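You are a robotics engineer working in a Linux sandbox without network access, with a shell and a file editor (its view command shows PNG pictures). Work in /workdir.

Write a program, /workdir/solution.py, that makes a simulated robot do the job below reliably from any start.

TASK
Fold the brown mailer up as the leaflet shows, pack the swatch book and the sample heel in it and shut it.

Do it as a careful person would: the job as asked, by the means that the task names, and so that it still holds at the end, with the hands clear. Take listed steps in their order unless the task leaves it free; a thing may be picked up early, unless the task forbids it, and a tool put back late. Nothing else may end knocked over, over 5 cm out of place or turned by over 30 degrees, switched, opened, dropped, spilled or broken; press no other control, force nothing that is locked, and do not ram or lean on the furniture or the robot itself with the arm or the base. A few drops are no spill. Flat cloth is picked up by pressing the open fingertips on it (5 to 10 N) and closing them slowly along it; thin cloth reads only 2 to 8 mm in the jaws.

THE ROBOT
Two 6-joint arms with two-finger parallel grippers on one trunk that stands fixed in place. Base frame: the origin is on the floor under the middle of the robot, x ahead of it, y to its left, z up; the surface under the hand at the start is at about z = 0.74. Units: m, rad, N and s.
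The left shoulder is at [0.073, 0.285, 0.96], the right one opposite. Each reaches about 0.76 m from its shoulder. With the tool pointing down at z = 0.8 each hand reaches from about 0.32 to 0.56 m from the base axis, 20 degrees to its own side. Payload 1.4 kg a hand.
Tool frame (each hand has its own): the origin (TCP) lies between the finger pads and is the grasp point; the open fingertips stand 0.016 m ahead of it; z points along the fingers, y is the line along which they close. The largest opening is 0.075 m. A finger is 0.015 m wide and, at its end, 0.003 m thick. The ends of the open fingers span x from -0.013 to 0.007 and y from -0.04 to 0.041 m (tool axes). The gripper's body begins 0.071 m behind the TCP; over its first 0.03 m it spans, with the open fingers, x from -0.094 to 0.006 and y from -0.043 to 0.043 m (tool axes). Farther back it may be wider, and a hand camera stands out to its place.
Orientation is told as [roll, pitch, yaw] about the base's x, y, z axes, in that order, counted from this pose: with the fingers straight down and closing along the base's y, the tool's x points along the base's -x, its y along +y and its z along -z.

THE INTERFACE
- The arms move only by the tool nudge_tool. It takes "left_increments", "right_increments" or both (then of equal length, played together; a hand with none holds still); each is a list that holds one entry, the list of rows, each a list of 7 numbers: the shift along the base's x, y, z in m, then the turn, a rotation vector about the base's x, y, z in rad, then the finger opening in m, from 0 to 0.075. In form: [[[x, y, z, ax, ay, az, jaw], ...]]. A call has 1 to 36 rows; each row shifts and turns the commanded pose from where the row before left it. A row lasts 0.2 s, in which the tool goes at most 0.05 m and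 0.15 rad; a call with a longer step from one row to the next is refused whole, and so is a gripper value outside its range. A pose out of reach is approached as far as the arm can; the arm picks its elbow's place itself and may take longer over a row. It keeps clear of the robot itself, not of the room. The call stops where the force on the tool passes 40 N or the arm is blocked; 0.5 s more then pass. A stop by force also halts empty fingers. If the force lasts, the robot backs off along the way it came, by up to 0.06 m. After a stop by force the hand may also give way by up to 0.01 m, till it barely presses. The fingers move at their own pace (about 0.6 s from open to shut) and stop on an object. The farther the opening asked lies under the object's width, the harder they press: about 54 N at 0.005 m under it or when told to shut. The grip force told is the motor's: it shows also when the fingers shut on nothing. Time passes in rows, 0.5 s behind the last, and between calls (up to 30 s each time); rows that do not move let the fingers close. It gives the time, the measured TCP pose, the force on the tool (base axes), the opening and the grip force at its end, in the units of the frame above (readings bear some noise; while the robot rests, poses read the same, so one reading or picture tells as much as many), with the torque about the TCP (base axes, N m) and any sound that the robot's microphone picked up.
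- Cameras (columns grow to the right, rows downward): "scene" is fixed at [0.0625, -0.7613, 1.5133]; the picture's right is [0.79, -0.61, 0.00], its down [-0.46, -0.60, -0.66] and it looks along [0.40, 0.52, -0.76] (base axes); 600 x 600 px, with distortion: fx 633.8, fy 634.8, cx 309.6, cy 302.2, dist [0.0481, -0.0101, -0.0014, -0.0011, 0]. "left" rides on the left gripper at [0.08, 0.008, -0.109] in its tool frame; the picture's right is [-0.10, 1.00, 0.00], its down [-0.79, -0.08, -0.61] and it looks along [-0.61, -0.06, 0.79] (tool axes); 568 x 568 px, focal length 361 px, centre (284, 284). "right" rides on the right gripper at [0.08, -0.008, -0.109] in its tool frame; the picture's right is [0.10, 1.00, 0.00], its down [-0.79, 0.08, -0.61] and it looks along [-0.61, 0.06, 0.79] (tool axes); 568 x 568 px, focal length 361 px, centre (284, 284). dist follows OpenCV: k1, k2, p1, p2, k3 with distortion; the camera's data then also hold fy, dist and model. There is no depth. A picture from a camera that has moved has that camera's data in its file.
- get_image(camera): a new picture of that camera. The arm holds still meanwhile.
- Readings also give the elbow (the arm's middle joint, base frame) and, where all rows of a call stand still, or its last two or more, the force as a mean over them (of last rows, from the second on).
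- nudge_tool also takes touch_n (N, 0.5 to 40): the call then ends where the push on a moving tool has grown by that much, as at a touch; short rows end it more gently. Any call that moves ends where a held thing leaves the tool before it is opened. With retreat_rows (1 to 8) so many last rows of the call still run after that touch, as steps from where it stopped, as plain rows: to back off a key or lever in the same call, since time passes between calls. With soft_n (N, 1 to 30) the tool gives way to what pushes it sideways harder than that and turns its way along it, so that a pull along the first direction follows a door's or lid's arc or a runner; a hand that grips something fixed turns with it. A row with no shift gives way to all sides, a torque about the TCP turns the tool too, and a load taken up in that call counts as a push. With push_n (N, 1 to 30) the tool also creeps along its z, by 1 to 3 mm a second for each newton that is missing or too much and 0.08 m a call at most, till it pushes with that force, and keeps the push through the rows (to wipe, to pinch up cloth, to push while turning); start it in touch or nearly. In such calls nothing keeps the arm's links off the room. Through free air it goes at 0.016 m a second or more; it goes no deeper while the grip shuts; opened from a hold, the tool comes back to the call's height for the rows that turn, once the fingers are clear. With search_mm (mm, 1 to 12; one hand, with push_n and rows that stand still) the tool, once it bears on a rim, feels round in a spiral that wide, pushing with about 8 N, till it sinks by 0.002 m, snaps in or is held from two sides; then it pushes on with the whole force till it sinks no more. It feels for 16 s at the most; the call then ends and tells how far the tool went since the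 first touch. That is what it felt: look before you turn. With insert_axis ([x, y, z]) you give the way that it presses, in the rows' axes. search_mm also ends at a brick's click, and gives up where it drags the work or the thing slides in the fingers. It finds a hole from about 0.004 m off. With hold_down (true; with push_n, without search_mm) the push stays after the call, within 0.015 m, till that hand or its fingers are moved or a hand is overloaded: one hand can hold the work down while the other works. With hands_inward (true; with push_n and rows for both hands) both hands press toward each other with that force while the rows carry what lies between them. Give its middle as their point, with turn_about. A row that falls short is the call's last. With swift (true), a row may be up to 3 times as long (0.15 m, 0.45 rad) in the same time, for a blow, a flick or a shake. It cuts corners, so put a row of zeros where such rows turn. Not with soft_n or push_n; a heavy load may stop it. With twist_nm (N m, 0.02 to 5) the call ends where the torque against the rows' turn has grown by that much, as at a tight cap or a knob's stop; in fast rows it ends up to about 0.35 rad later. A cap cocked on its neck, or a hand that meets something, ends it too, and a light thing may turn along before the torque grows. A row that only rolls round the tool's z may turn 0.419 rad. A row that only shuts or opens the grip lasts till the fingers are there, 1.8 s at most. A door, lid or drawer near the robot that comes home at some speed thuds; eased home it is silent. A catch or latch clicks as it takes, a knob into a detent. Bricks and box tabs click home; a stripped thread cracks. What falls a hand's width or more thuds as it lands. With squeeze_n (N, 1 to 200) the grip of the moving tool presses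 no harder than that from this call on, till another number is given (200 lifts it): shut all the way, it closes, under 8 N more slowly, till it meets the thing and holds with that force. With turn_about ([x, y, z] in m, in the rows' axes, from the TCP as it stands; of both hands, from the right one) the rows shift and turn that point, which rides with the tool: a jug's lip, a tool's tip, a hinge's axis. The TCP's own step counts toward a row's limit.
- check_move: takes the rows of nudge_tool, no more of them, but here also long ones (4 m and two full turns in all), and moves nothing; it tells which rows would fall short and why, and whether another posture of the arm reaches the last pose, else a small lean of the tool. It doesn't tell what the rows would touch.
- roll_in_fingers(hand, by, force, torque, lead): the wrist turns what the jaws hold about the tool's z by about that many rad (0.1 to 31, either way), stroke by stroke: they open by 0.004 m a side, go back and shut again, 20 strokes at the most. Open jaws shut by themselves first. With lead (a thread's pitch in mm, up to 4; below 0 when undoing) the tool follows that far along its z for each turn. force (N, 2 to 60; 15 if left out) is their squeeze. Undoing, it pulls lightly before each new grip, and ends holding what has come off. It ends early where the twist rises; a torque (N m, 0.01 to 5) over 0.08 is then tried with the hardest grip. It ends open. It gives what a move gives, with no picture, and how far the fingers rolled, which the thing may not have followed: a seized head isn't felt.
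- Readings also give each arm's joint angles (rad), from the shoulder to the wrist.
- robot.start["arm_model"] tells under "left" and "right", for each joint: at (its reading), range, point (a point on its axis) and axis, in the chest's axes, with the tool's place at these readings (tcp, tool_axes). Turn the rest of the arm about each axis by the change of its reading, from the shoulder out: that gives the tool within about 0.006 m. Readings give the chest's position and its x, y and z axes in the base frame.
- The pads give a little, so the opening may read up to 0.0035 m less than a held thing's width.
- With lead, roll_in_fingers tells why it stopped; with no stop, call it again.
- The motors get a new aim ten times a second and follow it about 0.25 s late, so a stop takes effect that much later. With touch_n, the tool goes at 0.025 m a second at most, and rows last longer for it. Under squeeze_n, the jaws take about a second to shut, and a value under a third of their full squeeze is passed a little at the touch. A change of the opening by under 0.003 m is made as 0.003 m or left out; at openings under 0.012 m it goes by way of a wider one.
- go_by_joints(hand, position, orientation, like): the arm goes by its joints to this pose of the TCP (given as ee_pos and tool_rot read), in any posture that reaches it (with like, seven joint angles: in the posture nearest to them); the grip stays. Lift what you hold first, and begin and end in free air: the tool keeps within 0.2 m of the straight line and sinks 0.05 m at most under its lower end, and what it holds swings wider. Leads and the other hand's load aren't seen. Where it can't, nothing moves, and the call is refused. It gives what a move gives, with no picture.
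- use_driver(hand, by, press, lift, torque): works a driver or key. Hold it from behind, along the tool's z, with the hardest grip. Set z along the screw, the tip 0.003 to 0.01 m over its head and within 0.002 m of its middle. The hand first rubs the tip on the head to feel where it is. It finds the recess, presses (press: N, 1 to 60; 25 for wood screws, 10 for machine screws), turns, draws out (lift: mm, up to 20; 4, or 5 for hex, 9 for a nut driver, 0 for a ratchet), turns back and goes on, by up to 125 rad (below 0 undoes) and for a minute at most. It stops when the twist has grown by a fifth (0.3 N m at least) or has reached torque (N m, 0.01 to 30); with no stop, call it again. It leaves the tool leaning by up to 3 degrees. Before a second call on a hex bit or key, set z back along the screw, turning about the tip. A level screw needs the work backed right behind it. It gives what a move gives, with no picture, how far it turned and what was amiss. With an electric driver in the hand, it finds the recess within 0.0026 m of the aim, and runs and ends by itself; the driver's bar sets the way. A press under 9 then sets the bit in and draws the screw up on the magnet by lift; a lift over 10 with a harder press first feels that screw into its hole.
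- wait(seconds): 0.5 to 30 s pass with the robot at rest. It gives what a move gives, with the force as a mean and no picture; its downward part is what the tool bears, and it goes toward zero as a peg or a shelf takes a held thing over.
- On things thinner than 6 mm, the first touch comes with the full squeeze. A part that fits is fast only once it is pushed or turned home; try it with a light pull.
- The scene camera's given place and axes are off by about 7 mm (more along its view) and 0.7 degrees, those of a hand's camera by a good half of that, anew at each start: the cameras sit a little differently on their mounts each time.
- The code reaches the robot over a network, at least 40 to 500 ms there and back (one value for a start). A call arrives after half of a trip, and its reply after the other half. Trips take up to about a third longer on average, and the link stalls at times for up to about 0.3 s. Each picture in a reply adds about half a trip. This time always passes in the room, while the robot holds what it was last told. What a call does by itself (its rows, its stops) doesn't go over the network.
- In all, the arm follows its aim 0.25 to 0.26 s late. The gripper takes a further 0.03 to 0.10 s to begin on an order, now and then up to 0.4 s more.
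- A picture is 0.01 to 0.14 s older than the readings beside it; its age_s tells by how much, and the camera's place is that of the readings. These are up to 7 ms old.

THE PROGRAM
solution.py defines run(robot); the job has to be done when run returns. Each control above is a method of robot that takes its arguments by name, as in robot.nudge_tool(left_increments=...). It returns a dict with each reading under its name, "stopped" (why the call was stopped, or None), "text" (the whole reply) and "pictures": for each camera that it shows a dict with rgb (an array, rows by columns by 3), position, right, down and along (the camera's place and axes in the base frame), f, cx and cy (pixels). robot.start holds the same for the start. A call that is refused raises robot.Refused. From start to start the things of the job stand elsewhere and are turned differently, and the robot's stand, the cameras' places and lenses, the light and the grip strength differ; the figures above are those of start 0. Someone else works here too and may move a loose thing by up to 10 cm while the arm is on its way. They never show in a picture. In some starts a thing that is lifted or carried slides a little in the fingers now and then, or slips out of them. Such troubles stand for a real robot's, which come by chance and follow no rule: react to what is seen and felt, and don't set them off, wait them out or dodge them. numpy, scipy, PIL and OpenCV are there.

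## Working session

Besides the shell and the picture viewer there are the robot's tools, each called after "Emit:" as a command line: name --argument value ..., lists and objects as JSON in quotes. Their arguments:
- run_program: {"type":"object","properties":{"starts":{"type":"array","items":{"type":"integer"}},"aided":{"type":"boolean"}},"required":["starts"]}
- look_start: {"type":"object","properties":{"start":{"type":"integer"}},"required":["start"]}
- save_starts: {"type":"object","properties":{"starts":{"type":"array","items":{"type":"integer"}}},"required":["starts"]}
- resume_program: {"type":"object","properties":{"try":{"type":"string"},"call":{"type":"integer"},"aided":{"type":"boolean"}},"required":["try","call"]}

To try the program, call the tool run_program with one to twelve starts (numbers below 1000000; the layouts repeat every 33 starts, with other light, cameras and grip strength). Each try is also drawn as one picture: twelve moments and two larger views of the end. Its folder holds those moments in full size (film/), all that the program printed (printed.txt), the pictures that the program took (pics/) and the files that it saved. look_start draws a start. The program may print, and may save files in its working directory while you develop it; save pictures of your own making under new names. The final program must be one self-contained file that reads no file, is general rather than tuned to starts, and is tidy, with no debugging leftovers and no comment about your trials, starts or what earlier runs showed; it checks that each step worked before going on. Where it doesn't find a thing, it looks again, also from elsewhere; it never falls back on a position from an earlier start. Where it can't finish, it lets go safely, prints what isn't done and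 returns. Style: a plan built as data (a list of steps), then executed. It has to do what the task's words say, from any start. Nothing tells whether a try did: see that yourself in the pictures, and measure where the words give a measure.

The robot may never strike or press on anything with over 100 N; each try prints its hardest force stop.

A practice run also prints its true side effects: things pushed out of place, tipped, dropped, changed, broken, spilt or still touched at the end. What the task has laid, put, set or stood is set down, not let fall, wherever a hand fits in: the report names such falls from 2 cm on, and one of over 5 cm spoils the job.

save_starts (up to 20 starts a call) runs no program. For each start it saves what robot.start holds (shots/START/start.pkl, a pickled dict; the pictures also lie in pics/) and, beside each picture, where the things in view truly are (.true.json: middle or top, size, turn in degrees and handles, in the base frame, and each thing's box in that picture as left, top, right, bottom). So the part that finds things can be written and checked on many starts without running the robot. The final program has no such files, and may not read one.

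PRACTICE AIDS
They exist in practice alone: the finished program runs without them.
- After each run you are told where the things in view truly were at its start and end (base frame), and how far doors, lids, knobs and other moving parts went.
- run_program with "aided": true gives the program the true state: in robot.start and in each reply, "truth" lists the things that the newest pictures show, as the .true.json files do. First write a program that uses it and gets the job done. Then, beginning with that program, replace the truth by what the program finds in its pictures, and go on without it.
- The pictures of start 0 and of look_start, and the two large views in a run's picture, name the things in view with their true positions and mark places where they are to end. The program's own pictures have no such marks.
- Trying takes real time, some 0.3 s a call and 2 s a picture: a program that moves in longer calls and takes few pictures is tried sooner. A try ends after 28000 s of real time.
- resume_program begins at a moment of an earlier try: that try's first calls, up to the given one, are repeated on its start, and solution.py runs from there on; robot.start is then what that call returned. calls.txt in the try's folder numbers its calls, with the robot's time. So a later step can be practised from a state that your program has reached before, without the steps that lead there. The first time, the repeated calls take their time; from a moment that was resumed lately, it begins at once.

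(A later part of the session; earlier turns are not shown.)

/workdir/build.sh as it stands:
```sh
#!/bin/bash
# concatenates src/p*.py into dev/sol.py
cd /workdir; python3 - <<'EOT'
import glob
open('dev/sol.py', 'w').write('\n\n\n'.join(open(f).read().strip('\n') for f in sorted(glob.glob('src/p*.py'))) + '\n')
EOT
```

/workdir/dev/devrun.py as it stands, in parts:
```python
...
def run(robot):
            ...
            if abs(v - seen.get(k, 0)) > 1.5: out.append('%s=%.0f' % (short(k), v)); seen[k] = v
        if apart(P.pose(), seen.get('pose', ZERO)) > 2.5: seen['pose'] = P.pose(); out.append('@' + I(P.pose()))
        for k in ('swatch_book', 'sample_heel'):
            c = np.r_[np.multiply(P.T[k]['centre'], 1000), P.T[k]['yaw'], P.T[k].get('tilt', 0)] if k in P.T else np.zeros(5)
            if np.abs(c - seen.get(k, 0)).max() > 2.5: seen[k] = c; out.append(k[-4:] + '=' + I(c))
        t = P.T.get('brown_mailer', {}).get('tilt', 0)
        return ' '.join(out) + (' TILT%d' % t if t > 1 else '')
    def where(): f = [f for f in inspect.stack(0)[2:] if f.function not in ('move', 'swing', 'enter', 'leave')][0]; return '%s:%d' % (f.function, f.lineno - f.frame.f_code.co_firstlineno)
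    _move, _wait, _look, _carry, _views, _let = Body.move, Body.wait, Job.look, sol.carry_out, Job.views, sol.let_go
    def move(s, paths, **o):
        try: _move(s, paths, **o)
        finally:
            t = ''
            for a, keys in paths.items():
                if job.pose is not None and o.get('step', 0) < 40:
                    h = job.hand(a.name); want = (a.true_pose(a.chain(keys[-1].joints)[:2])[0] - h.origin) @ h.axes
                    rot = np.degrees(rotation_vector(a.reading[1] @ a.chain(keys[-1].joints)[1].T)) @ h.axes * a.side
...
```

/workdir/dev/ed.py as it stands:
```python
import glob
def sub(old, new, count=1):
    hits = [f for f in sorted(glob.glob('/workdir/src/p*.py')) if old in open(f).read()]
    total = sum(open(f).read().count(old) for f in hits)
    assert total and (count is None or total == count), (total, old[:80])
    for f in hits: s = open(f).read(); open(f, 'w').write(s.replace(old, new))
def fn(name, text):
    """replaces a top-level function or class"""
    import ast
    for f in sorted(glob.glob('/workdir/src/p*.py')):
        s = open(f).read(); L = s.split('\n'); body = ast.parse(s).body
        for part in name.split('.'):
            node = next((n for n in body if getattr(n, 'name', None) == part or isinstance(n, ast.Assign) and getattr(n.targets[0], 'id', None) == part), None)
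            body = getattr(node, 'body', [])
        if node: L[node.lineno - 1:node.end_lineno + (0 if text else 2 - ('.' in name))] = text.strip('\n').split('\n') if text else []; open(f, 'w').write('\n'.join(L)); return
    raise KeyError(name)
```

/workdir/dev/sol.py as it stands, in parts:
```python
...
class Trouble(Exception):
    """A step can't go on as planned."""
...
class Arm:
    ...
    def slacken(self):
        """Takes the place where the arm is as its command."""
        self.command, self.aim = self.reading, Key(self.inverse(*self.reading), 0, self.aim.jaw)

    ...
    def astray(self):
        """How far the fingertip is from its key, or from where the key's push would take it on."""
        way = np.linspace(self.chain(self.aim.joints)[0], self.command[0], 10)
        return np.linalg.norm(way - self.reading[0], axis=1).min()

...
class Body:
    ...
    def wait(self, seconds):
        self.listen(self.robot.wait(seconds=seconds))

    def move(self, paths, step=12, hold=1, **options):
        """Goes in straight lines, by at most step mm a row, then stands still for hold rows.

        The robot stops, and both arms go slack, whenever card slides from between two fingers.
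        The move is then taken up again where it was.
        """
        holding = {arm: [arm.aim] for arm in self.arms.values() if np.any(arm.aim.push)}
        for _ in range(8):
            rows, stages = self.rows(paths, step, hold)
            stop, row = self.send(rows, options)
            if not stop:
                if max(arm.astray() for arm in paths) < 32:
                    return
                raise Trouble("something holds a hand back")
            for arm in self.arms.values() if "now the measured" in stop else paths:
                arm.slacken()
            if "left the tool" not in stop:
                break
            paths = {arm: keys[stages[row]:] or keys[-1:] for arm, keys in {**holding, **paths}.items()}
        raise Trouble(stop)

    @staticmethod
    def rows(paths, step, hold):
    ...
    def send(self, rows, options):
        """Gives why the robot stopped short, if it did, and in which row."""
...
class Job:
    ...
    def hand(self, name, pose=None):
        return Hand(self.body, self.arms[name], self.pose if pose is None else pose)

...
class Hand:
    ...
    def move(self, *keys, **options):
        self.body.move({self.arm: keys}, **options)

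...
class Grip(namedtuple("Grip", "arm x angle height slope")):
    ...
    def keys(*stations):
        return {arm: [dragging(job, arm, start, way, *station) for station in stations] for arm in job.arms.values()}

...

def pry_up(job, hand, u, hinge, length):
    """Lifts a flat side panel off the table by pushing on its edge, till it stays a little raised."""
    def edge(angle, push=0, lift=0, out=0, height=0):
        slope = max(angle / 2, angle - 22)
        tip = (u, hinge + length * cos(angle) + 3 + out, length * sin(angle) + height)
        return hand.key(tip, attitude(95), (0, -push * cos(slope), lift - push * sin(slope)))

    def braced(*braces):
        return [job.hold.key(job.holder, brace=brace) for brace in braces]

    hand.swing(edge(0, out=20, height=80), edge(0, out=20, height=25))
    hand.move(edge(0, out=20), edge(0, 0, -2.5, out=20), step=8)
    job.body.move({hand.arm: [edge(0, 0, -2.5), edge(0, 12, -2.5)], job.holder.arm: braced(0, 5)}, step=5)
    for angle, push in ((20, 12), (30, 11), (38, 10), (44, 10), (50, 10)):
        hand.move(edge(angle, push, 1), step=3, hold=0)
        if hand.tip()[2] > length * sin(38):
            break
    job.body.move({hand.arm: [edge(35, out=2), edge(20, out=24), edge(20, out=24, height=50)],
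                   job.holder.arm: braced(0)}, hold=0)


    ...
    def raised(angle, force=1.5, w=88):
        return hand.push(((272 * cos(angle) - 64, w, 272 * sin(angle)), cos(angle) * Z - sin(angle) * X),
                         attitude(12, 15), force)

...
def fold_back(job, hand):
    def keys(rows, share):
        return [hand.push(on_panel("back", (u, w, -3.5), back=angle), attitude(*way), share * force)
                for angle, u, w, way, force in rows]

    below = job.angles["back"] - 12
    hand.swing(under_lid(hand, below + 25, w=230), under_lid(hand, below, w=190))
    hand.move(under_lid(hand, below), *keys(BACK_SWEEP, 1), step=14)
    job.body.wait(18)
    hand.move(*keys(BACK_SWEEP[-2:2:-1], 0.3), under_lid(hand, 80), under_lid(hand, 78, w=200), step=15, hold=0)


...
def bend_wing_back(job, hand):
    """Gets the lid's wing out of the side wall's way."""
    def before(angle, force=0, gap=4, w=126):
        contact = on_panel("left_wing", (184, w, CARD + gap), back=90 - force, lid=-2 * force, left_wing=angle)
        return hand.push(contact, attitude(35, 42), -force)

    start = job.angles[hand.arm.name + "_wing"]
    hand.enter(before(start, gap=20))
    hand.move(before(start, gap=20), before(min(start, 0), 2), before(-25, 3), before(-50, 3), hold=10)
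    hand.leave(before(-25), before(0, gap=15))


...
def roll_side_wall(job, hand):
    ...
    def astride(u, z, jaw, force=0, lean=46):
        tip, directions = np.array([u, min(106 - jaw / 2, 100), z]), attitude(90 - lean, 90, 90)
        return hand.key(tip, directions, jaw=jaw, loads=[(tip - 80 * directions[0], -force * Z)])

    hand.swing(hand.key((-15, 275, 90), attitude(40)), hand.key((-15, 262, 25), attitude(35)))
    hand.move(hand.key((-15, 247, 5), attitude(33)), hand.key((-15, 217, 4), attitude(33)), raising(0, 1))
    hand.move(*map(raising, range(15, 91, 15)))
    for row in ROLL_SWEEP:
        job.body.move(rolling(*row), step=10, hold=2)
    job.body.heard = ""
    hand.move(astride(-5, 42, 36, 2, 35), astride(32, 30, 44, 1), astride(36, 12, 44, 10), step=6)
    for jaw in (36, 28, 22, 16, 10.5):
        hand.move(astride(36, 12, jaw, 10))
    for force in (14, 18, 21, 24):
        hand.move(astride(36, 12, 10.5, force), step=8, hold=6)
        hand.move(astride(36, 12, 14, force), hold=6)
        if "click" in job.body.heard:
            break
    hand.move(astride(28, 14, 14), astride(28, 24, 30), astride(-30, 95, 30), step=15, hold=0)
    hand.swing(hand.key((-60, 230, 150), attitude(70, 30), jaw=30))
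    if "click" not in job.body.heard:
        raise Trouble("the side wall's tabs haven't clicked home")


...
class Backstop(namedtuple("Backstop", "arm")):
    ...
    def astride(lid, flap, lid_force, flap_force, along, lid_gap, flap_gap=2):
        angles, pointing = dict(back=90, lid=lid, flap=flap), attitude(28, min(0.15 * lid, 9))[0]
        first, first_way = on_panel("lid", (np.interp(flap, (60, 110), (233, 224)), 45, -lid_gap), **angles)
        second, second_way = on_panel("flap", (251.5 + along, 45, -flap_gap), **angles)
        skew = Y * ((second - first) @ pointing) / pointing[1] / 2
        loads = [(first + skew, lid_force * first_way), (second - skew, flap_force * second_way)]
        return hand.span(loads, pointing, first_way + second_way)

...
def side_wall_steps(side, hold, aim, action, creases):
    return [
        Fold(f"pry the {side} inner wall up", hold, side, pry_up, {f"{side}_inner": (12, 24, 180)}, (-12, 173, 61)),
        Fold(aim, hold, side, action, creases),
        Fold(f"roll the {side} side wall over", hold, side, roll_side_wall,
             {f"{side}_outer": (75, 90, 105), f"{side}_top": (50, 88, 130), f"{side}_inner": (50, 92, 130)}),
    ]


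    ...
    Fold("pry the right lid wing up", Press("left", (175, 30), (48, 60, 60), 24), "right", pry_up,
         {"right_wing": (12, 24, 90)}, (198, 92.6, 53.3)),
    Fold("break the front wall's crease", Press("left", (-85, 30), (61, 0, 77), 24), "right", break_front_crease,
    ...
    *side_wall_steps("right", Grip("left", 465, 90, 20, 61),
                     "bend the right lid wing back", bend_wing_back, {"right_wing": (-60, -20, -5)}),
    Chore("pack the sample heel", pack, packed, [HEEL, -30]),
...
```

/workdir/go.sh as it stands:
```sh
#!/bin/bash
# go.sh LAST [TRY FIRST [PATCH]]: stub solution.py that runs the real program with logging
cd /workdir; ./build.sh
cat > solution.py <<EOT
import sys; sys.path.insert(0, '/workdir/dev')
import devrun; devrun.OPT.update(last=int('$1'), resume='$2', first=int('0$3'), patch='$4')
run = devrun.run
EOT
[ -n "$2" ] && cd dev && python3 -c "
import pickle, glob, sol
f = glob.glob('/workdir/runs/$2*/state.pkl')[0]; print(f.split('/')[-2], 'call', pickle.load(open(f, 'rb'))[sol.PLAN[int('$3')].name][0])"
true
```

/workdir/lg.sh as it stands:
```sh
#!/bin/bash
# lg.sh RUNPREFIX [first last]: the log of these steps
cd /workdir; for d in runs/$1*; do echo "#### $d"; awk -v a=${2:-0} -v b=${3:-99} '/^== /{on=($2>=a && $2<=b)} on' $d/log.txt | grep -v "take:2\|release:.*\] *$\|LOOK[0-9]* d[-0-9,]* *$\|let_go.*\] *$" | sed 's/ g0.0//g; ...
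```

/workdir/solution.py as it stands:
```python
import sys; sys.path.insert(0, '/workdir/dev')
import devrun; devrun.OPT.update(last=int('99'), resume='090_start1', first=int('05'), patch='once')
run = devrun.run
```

```bash
cd /workdir; for r in 084 085 077; do ./lg.sh $r | grep -i "roll:\|HEARD\|####" | sed 's/ [lr]\[-6[0-9],[45][0-9][^]]*\]//' | tail -n 24 | cut -c1-130; done
```

```text
#### runs/084_start5
 #250 roll:24 l[-18,214,17 e-3,2,2 F0,0,0 S35] lt=2 lo=2 li=25
 #251 roll:25 l[-23,97,98 e-3,-2,7 g39.7 F1,1,2 S0] lt=5 lo=88 li=29 lbe=89 back=86
 #252 roll:27 l[-19,104,74 e-4,-5,10 g36.7 F0,2,1 S0] lo=90 li=31
 #253 roll:27 l[-21,100,66 e-6,-3,2 g34.0 F0,2,5 S2] lt=11 li=42
 #254 roll:27 l[-21,101,61 e-6,1,-2 g31.8 F0,2,10 S3] lt=16 li=51 lbe=92
 #255 roll:27 l[-22,105,48 e-7,8,-11 g27.4 F1,-1,7 S3] lfe=92 lt=75 lo=85 li=54 lbe=89
 #256 roll:27 l[-21,106,49 e-6,10,-7 g25.0 F1,-3,7 S3] lfe=89 lt=82 lo=87
 #257 roll:27 l[-22,100,46 e-7,7,-6 g24.6 F0,-1,3 S0] lt=97 lo=89 li=48
 #258 roll:29 l[21,87,29 e-9,3,-1 g42.2 F-1,2,2 S0] 
 #259 roll:30 l[15,89,8 e-17,5,-4 g45.6 F-4,0,16 S2] li=51
 #260 roll:32 l[15,92,8 e-17,5,-4 g38.2 F-4,0,16 S1] li=57 lbe=92
 #261 roll:32 l[15,93,8 e-17,3,-4 g32.9 F-3,0,16 S3] lo=90 li=62 lbe=90
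 #262 roll:32 l[16,93,9 e-16,0,-3 g27.8 F-6,2,19 S18] lfe=92 lt=91 li=71
 #263 roll:32 l[16,96,9 e-16,0,-3 g22.8 r0,3,-1 F-5,3,21 S28] lt=82 li=84
 #264 roll:32 l[15,98,10 e-17,-1,-2 g16.4 r0,3,-1 F-3,2,19 S11] lt=72 li=100
  HEARD click, click
 #266 roll:32 l[18,103,8 e-14,3,-4 g11.0 F-6,1,20 S1] lfe=90 lt=91 li=88 back=88
 #267 roll:34 l[17,103,7 e-15,3,-5 g11.2 F-6,2,25 S1] 
 #268 roll:34 l[17,104,5 e-15,4,-7 g11.2 F-6,2,27 S1] 
 #269 roll:35 l[-32,92,90 e-2,1,-5 g30.2 F1,-1,0 S0] 
 #254 roll:27 l[-22,101,61 e-7,1,-1 g31.8] lt=15 li=50 lbe=91
 #255 roll:27 l[-22,105,48 e-7,8,-12 g27.2] lfe=91 lt=76 lo=86 li=53 lbe=89
 #256 roll:27 l[-21,106,49 e-6,10,-7 g24.8] lt=83 lo=87 li=55
 #257 roll:27 l[-23,99,46 e-8,6,-6 g24.4] lt=96 li=48
 #258 roll:29 l[20,89,9 e-16,5,-3 g43.4] lt=98 lo=89 li=52
 #259 roll:31 l[21,91,9 e-15,3,-3 g36.7] li=57 lbe=91
 #260 roll:31 l[21,94,10 e-15,2,-2 g29.2] lfe=92 lt=93 li=68
 #261 roll:31 l[21,95,10 e-15,0,-2 g24.6] lt=85 li=79
 #262 roll:31 l[21,98,11 e-15,0,-1 g18.2] lt=75 li=95
 #264 roll:31 l[22,103,10 e-14,3,-2 g8.6 r0,3,0] lfe=90 lt=73 li=107
 #265 roll:33 l[21,103,9 e-15,3,-3 g8.6 r1,3,0] lo=90
 #266 roll:33 l[20,103,6 e-16,3,-6 g8.6 r1,4,-1] lt=78 li=103
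  HEARD click, click
 #267 roll:33 l[17,104,1 e-19,4,-11 g8.6 r1,4,-1] lt=80 li=101
 #268 roll:36 l[-31,91,91 e-1,0,-4 g29.8] li=99 lbe=90
 #305 roll:24 r[-15,214,14 e0,3,-1] ro=3 rt=2 ri=19
 #306 roll:25 r[5,132,81 e25,34,-10 g39.8 r3,0,7] ro=54 rt=7 ri=26 @486,21,5
 #307 roll:27 r[5,124,68 e20,15,3 g35.8 r1,-2,4] l[-63,72,15 e1,16,-6 g2.3 r2,1,4] ro=70 rt=-4 ri=4
 #308 roll:27 r[-9,112,54 e6,9,-10 g32.9] l[-64,71,15 e0,16,-6 g2.2 r2,1,4] ro=76 rt=-6 ri=-6
 #309 roll:27 r[-33,111,23 e-18,12,-39 g29.9 r4,8,2] l[-64,72,15 e0,16,-6 g2.2 r2,1,4] ro=68 rt=-2 ri=1
 #310 roll:27 r[-42,118,14 e-27,21,-46 g26.5 r5,9,3] l[-64,73,15 e0,17,-7 g2.2 r2,1,3] ro=54 rt=0 ri=5 @484,20,4
 #311 roll:27 r[-48,130,10 e-33,35,-46 g23.2 r7,9,3] l[-65,74,15 e-1,18,-7 g2.2 r2,1,4] ro=60 rt=3 ri=8
 #312 roll:27 r[-50,156,13 e-35,63,-39 g26.4 r9,9,6] l[-64,74,15 e0,18,-7 g2.3 r2,2,4] ro=64
 #313 roll:29 r[19,129,9 e-17,45,-3 g43.7 r8,5,3] rfe=95 ro=89 rt=0 ri=6 front=88 back=88 @504,41,9
#### runs/077_start5
 #250 roll:22 l[-12,213,17 e-4,2,3 F0,1,0 S36] lt=2 lo=2 li=25
 #251 roll:23 l[-18,99,93 e-4,-2,7 g51.8 F1,1,1 S0] lo=89 lbe=89 back=86
 #252 roll:25 l[-13,95,78 e-5,2,2 g59.6 F1,1,0 S0] lt=5 lo=90 li=33
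 #253 roll:25 l[-15,90,66 e-7,6,-3 g56.8 F-1,1,2 S0] lt=15 li=55
 #254 roll:25 l[-17,87,55 e-9,5,-4 g48.0 F1,0,3 S0] li=91
 #255 roll:25 l[-17,89,50 e-9,3,-1 g40.6 F1,1,2 S1] lt=12 lo=86 li=113
 #256 roll:27 l[-8,92,31 e-8,1,3 g30.4 F-1,1,1 S0] lfe=90 lt=10 lo=90 li=139
 #257 roll:28 l[20,91,29 e-16,0,1 g29.2 F-3,0,2 S2] lt=12 @474,3,-2
 #258 roll:29 l[25,91,26 e-11,0,8 g29.2 F-4,1,3 S3] lt=14
 #259 roll:30 l[26,101,23 e-10,1,5 g8.3 F-2,0,1 S36] lt=57 li=122
 #260 roll:31 l[25,101,22 e-11,1,8 g8.3 F-4,0,8 S37] 
 #261 roll:32 l[24,101,19 e-12,1,7 g8.4 F-7,1,17 S36] lt=59 li=121
 #262 roll:33 l[22,102,13 e-14,2,3 g8.4 F-8,1,27 S37] 
  HEARD click, click
 #263 roll:34 l[19,101,5 e-17,2,-5 g14.4 F-2,1,24 S0] lt=92 li=88
 #264 roll:35 l[-32,91,97 e-2,0,2 g31.0 F2,-1,-1 S0] back=88
```

```bash
cd /workdir/dev; python3 - <<'EOT'
from ed import *
sub('''astride(36, 12, 44, 10), step=6)
    for jaw in (36, 28, 22, 16, 10.5):
        hand.move(astride(36, 12, jaw, 10))
    for force in (14, 18, 21, 24):
        hand.move(astride(36, 12, 10.5, force), step=8, hold=6)
        hand.move(astride(36, 12, 14, force), hold=6)
''', '''astride(36, 12, 44, 2), step=6)
    hand.move(*[astride(36, 12, jaw, 1) for jaw in (38, 32, 26, 20, 14)], hold=0)
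    for force in (19, 23, 26):
        hand.move(astride(36, 12, 14), astride(36, 12, 0), hold=6)
        hand.move(astride(36, 12, 0, force), step=8, hold=4)
        hand.move(astride(36, 12, 12.5, force), hold=6)
''')
sub('''def pry_up(job, hand, u, hinge, length):
    """Lifts a flat side panel off the table by pushing on its edge, till it stays a little raised."""''',
'''def pry_up(job, hand, u, hinge, length, rise):
    """Pushes on a flat side panel's edge and lifts it by rise, so that it stays a little raised."""''')
sub("(44, 10), (50, 10)):", "(45, 10), (52, 10), (58, 10)):")
sub("hand.tip()[2] > length * sin(38)", "hand.tip()[2] > rise")
sub("(-12, 173, 61))", "(-12, 173, 61, 45))")
sub("(198, 92.6, 53.3))", "(198, 92.6, 53.3, 35))")
fn('Body.move', '''    def move(self, paths, step=12, hold=1, **options):
        """Goes in straight lines, by at most step mm a row, then stands still for hold rows.

        The robot stops, and both arms go slack, when card slides from between two fingers or
        jolts a hand that only holds. The move is then taken up again where it was.
        """
        holding = {arm: [arm.aim] for arm in self.arms.values() if np.any(arm.aim.push) and arm not in paths}
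        harmless = ["left the tool"] + [f"({arm.name} hand): the force" for arm in holding]
        for _ in range(6):
            rows, stages = self.rows(paths, step, hold)
            stop, row = self.send(rows, options)
            if not stop:
                if max(arm.astray() for arm in paths) < 32:
                    return
                raise Trouble("something holds a hand back")
            for arm in self.arms.values() if "now the measured" in stop else paths:
                arm.slacken()
            if not any(words in stop for words in harmless):
                break
            paths = {arm: keys[stages[row]:] or keys[-1:] for arm, keys in {**holding, **paths}.items()}
        raise Trouble(stop)
''')
EOT
cd ..
./go.sh 99 091_start1 16 once
```

```text
091_start1 call 263
```

Emit:
resume_program --try "091_start1" --call 263 --aided true

```text
start 1: the program ran to its end; ended at 661 s after 59 calls; force stops 0; side effects: none; picture: runs/092_start1/film.png
truly, at the start (base frame, m): brown mailer middle [0.374, -0.162, 0.741], turned -80.0 degrees; swatch book middle [0.37, 0.207, 0.748], turned 177.0 degrees; brown mailer inside top [0.378, -0.162, 0.743], turned -80.0 degrees; sample heel middle [0.433, -0.519, 0.748], turned -16.0 degrees; brown mailer right inner wall middle [0.409, -0.364, 0.741], turned to 0.0 degrees (shut 90.0, open 0.0); brown mailer right wall top middle [0.403, -0.33, 0.741], turned to 0.0 degrees (shut 90.0, open 0.0); brown mailer right front ear middle [0.303, -0.305, 0.741], turned to -0.0 degrees (shut 90.0, open 0.0); brown mailer right outer wall middle [0.397, -0.295, 0.741], turned to 0.0 degrees (shut 90.0, open 0.0); brown mailer right back ear middle [0.489, -0.273, 0.741],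 turned to 0.0 degrees (shut 90.0, open 0.0); brown mailer front wall middle [0.281, -0.178, 0.741], turned to 0.0 degrees (shut 90.0, open 0.0); brown mailer back wall middle [0.469, -0.146, 0.741], turned to -0.0 degrees (shut 90.0, open 0.0); brown mailer right lid wing middle [0.582, -0.244, 0.741], turned to 0.0 degrees (shut 90.0, open 0.0); brown mailer lid middle [0.561, -0.131, 0.741], turned to 0.0 degrees (shut 90.0, open 0.0); brown mailer left front ear middle [0.26, -0.051, 0.741], turned to -0.0 degrees (shut 90.0, open 0.0); brown mailer left outer wall middle [0.352, -0.029, 0.741], turned to 0.0 degrees (shut 90.0, open 0.0); brown mailer left inner wall middle [0.34, 0.039, 0.741], turned to 0.0 degrees (shut 90.0, open 0.0)
truly, at the end (base frame, m): brown mailer middle [0.477, -0.001, 0.741], turned -90.0 degrees; swatch book middle [0.406, 0.377, 0.748], turned -160.0 degrees; brown mailer inside top [0.481, -0.001, 0.743], turned -90.0 degrees; sample heel middle [0.433, -0.519, 0.748], turned -16.0 degrees; brown mailer left lid wing middle [0.546, 0.115, 0.868], turned to 1.3 degrees (shut 90.0, open 0.0); brown mailer right lid wing middle [0.549, -0.116, 0.868], turned to -3.4 degrees (shut 90.0, open 0.0); brown mailer left wall top middle [0.476, 0.099, 0.804], turned to 90.6 degrees (shut 90.0, open 0.0); brown mailer right inner wall middle [0.479, -0.204, 0.751], turned to 10.9 degrees (shut 90.0, open 0.0); brown mailer left outer wall middle [0.476, 0.102, 0.773], turned to 89.6 degrees (shut 90.0, open 0.0); brown mailer left inner wall middle [0.476, 0.095, 0.773], turned to 88.8 degrees (shut 90.0, open 0.0); brown mailer right front ear middle [0.442, -0.098, 0.772], turned to 96.7 degrees (shut 90.0, open 0.0); brown mailer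 right wall top middle [0.478, -0.171, 0.742], turned to 5.5 degrees (shut 90.0, open 0.0); brown mailer left back ear middle [0.513, 0.099, 0.773], turned to 89.5 degrees (shut 90.0, open 0.0); brown mailer tuck flap middle [0.552, -0.001, 0.957], turned to -0.0 degrees (shut 90.0, open 0.0); brown mailer right outer wall middle [0.478, -0.136, 0.742], turned to 0.0 degrees (shut 90.0, open 0.0); brown mailer right back ear middle [0.514, -0.1, 0.773], turned to 90.9 degrees (shut 90.0, open 0.0)
truly, parts that move: brown mailer right inner wall turns from 90 (shut) to 0 (open) degrees: 0 at the start, 0 to 29.8 on the way, 10.9 at the end; brown mailer right wall top turns from 90 (shut) to 0 (open) degrees: 0 at the start, 0 to 18.6 on the way, 5.5 at the end; brown mailer right front ear turns from 90 (shut) to 0 (open) degrees: -0 at the start, -4.5 to 164.2 on the way, 96.7 at the end; brown mailer right outer wall turns from 90 (shut) to 0 (open) degrees: 0 at the start, 0 to 2.5 on the way, 0 at the end; brown mailer right back ear turns from 90 (shut) to 0 (open) degrees: 0 at the start, -68.4 to 154.7 on the way, 90.9 at the end; brown mailer front wall turns from 90 (shut) to 0 (open) degrees: 0 at the start, 0 to 136.9 on the way, 90.2 at the end; brown mailer back wall turns from 90 (shut) to 0 (open) degrees: -0 at the start, -0.4 to 159.1 on the way, 88 at the end; brown mailer right lid wing turns from 90 (shut) to 0 (open) degrees: 0 at the start, -22.9 to 39.5 on the way, -3.4 at the end
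FAILED 18 bend the right lid wing back it didn't come out right
END #322 back=88 front=90 lbe=90 lfe=90 li=89 lo=90 lt=91 rbe=91 rfe=97 ri=11 rt=6 rw=-3
```

```bash
cd /workdir; ./lg.sh 092 | sed 's/ [lr]\[-6[0-9],[45][0-9][^]]*\]//'
```

```text
#### runs/092_start1
== 16 roll the left side wall over (#263, 0 s)
 #265 LOOK0 d-12,1,0 lfe=87(94) rfe=88(97) rfe=97 rbe=91 front=88 back=92 rw=16 lfe=94 li=8 lbe=85 @467,-1,-1 book=406,377,748,-160,0 heel=433,-519,748,-16,0
 #267 roll:24 l[-17,215,11 e-2,4,-3] lo=5 li=12 lt=4
 #268 roll:25 l[-23,99,87 e-3,1,-4 g39.8] back=90 lo=90 li=16 lbe=90 lt=9
 #269 roll:27 l[-13,103,76 e2,-5,11 g37.0] li=18
 #270 roll:27 l[-14,100,69 e1,-3,5 g34.3] li=22 lt=18
 #271 roll:27 l[-15,101,60 e0,1,-2 g30.1] lt=35
 #272 roll:27 l[-16,105,48 e-1,8,-12 g27.5] lfe=91 lo=88 li=19 lt=99
 #273 roll:27 l[-16,105,52 e-1,10,-4 g25.3] Fr-2,-2,22=22 li=21
 #274 roll:27 l[-12,98,53 e3,5,1 g24.6] li=26
 #275 roll:29 l[31,85,14 e-5,1,2 g43.1] li=50 @471,-2,-2
 #276 roll:30 l[32,96,15 e-4,-3,3 g20.2] li=86 lt=82
 #277 roll:32 l[32,101,16 e-4,1,4 g8.6] lo=90 li=109 lt=71
 #278 roll:33 l[28,99,10 e-8,-1,-2 g8.6] Fl-1,0,24=23 
  HEARD click, click
 #279 roll:34 l[29,98,8 e-7,-2,-4 g12.5] li=89 lt=91
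 #280 roll:37 l[-31,92,89 e-1,1,-6 g29.7] 
 #284 LOOK1 d-12,0,0 lbe=84(90) lo=90(90) lt=88(91) li=92(89) rfe=88(97) 
== 17 pry the right inner wall up (#284, 590 s)
 #285 release:1 @470,0,0
 #291 LOOK2 d-8,1,0 lbe=84(90) rfe=87(97) 
 #292 take:3 
 #293 take:4 @473,0,0 TILT3
 #294 take:6 @475,-2,0
 #295 take:7 
 #297 LOOK3 d-8,1,0 lbe=84(90) rfe=87(97) 
 #299 pry_up:11 r[-15,254,0 e-3,-3,0] 
 #300 pry_up:12 r[-14,231,0 e-2,-6,0] l[-72,53,16 e-5,-2,-5 g2.2] front=90
 #301 pry_up:14 r[-14,227,20 e-2,-6,-1] ri=9 rt=9
 #302 pry_up:14 r[-14,225,27 e-2,-4,-3] ri=13 rt=13
 #303 pry_up:14 r[-13,221,36 e-1,-3,-2] ri=17 rt=17
 #304 pry_up:14 r[-14,215,44 e-2,-5,0] ri=25 rt=19
 #305 pry_up:14 r[-13,211,47 e-1,-3,-1] ri=30
 #306 pry_up:17 r[-17,258,68 e-5,0,-3] l[-71,57,15 e-5,2,-6 g2.2] ri=11 rt=6
 #309 LOOK4 d-9,3,0 flap=-7(-0) lbe=84(90) rfe=87(97) rt=-3(6) ri=21(11) 
== 18 bend the right lid wing back (#309, 633 s)
 #311 LOOK5 d-9,4,0 lbe=84(90) rfe=87(97) rt=-2(6) ri=19(11) 
 #313 bend_wing_back:8 r[91,113,124 e-6,-5,6] back=85 rw=-23 lid=-10 @477,-1,1
 #314 bend_wing_back:9 r[8,168,162 e-1,-1,1] back=88 rw=-3
 #315 watch:4 lid=-1
 #317 LOOK6 d-9,2,0 lbe=84(90) rfe=87(97) rt=-2(6) ri=19(11) rw=-3(-3) 
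FAILED 18 bend the right lid wing back it didn't come out right
END #322 back=88 front=90 lbe=90 lfe=90 li=89 lo=90 lt=91 rbe=91 rfe=97 ri=11 rt=6 rw=-3
```

```bash
cd /workdir/dev; python3 - <<'EOT'
from ed import *
sub("before(-50, 3), hold=10)", "before(-55, 3.5), hold=10)")
sub('{"right_wing": (-60, -20, -5)}', '{"right_wing": (-60, -10, -1)}')
sub('''    job.body.wait(18)
''', '''    for _ in range(3):
        hand.move(*keys(BACK_SWEEP[-1:], 1), hold=24)
''')
EOT
cd ..; ./go.sh 99
```

```text
(no output)
```

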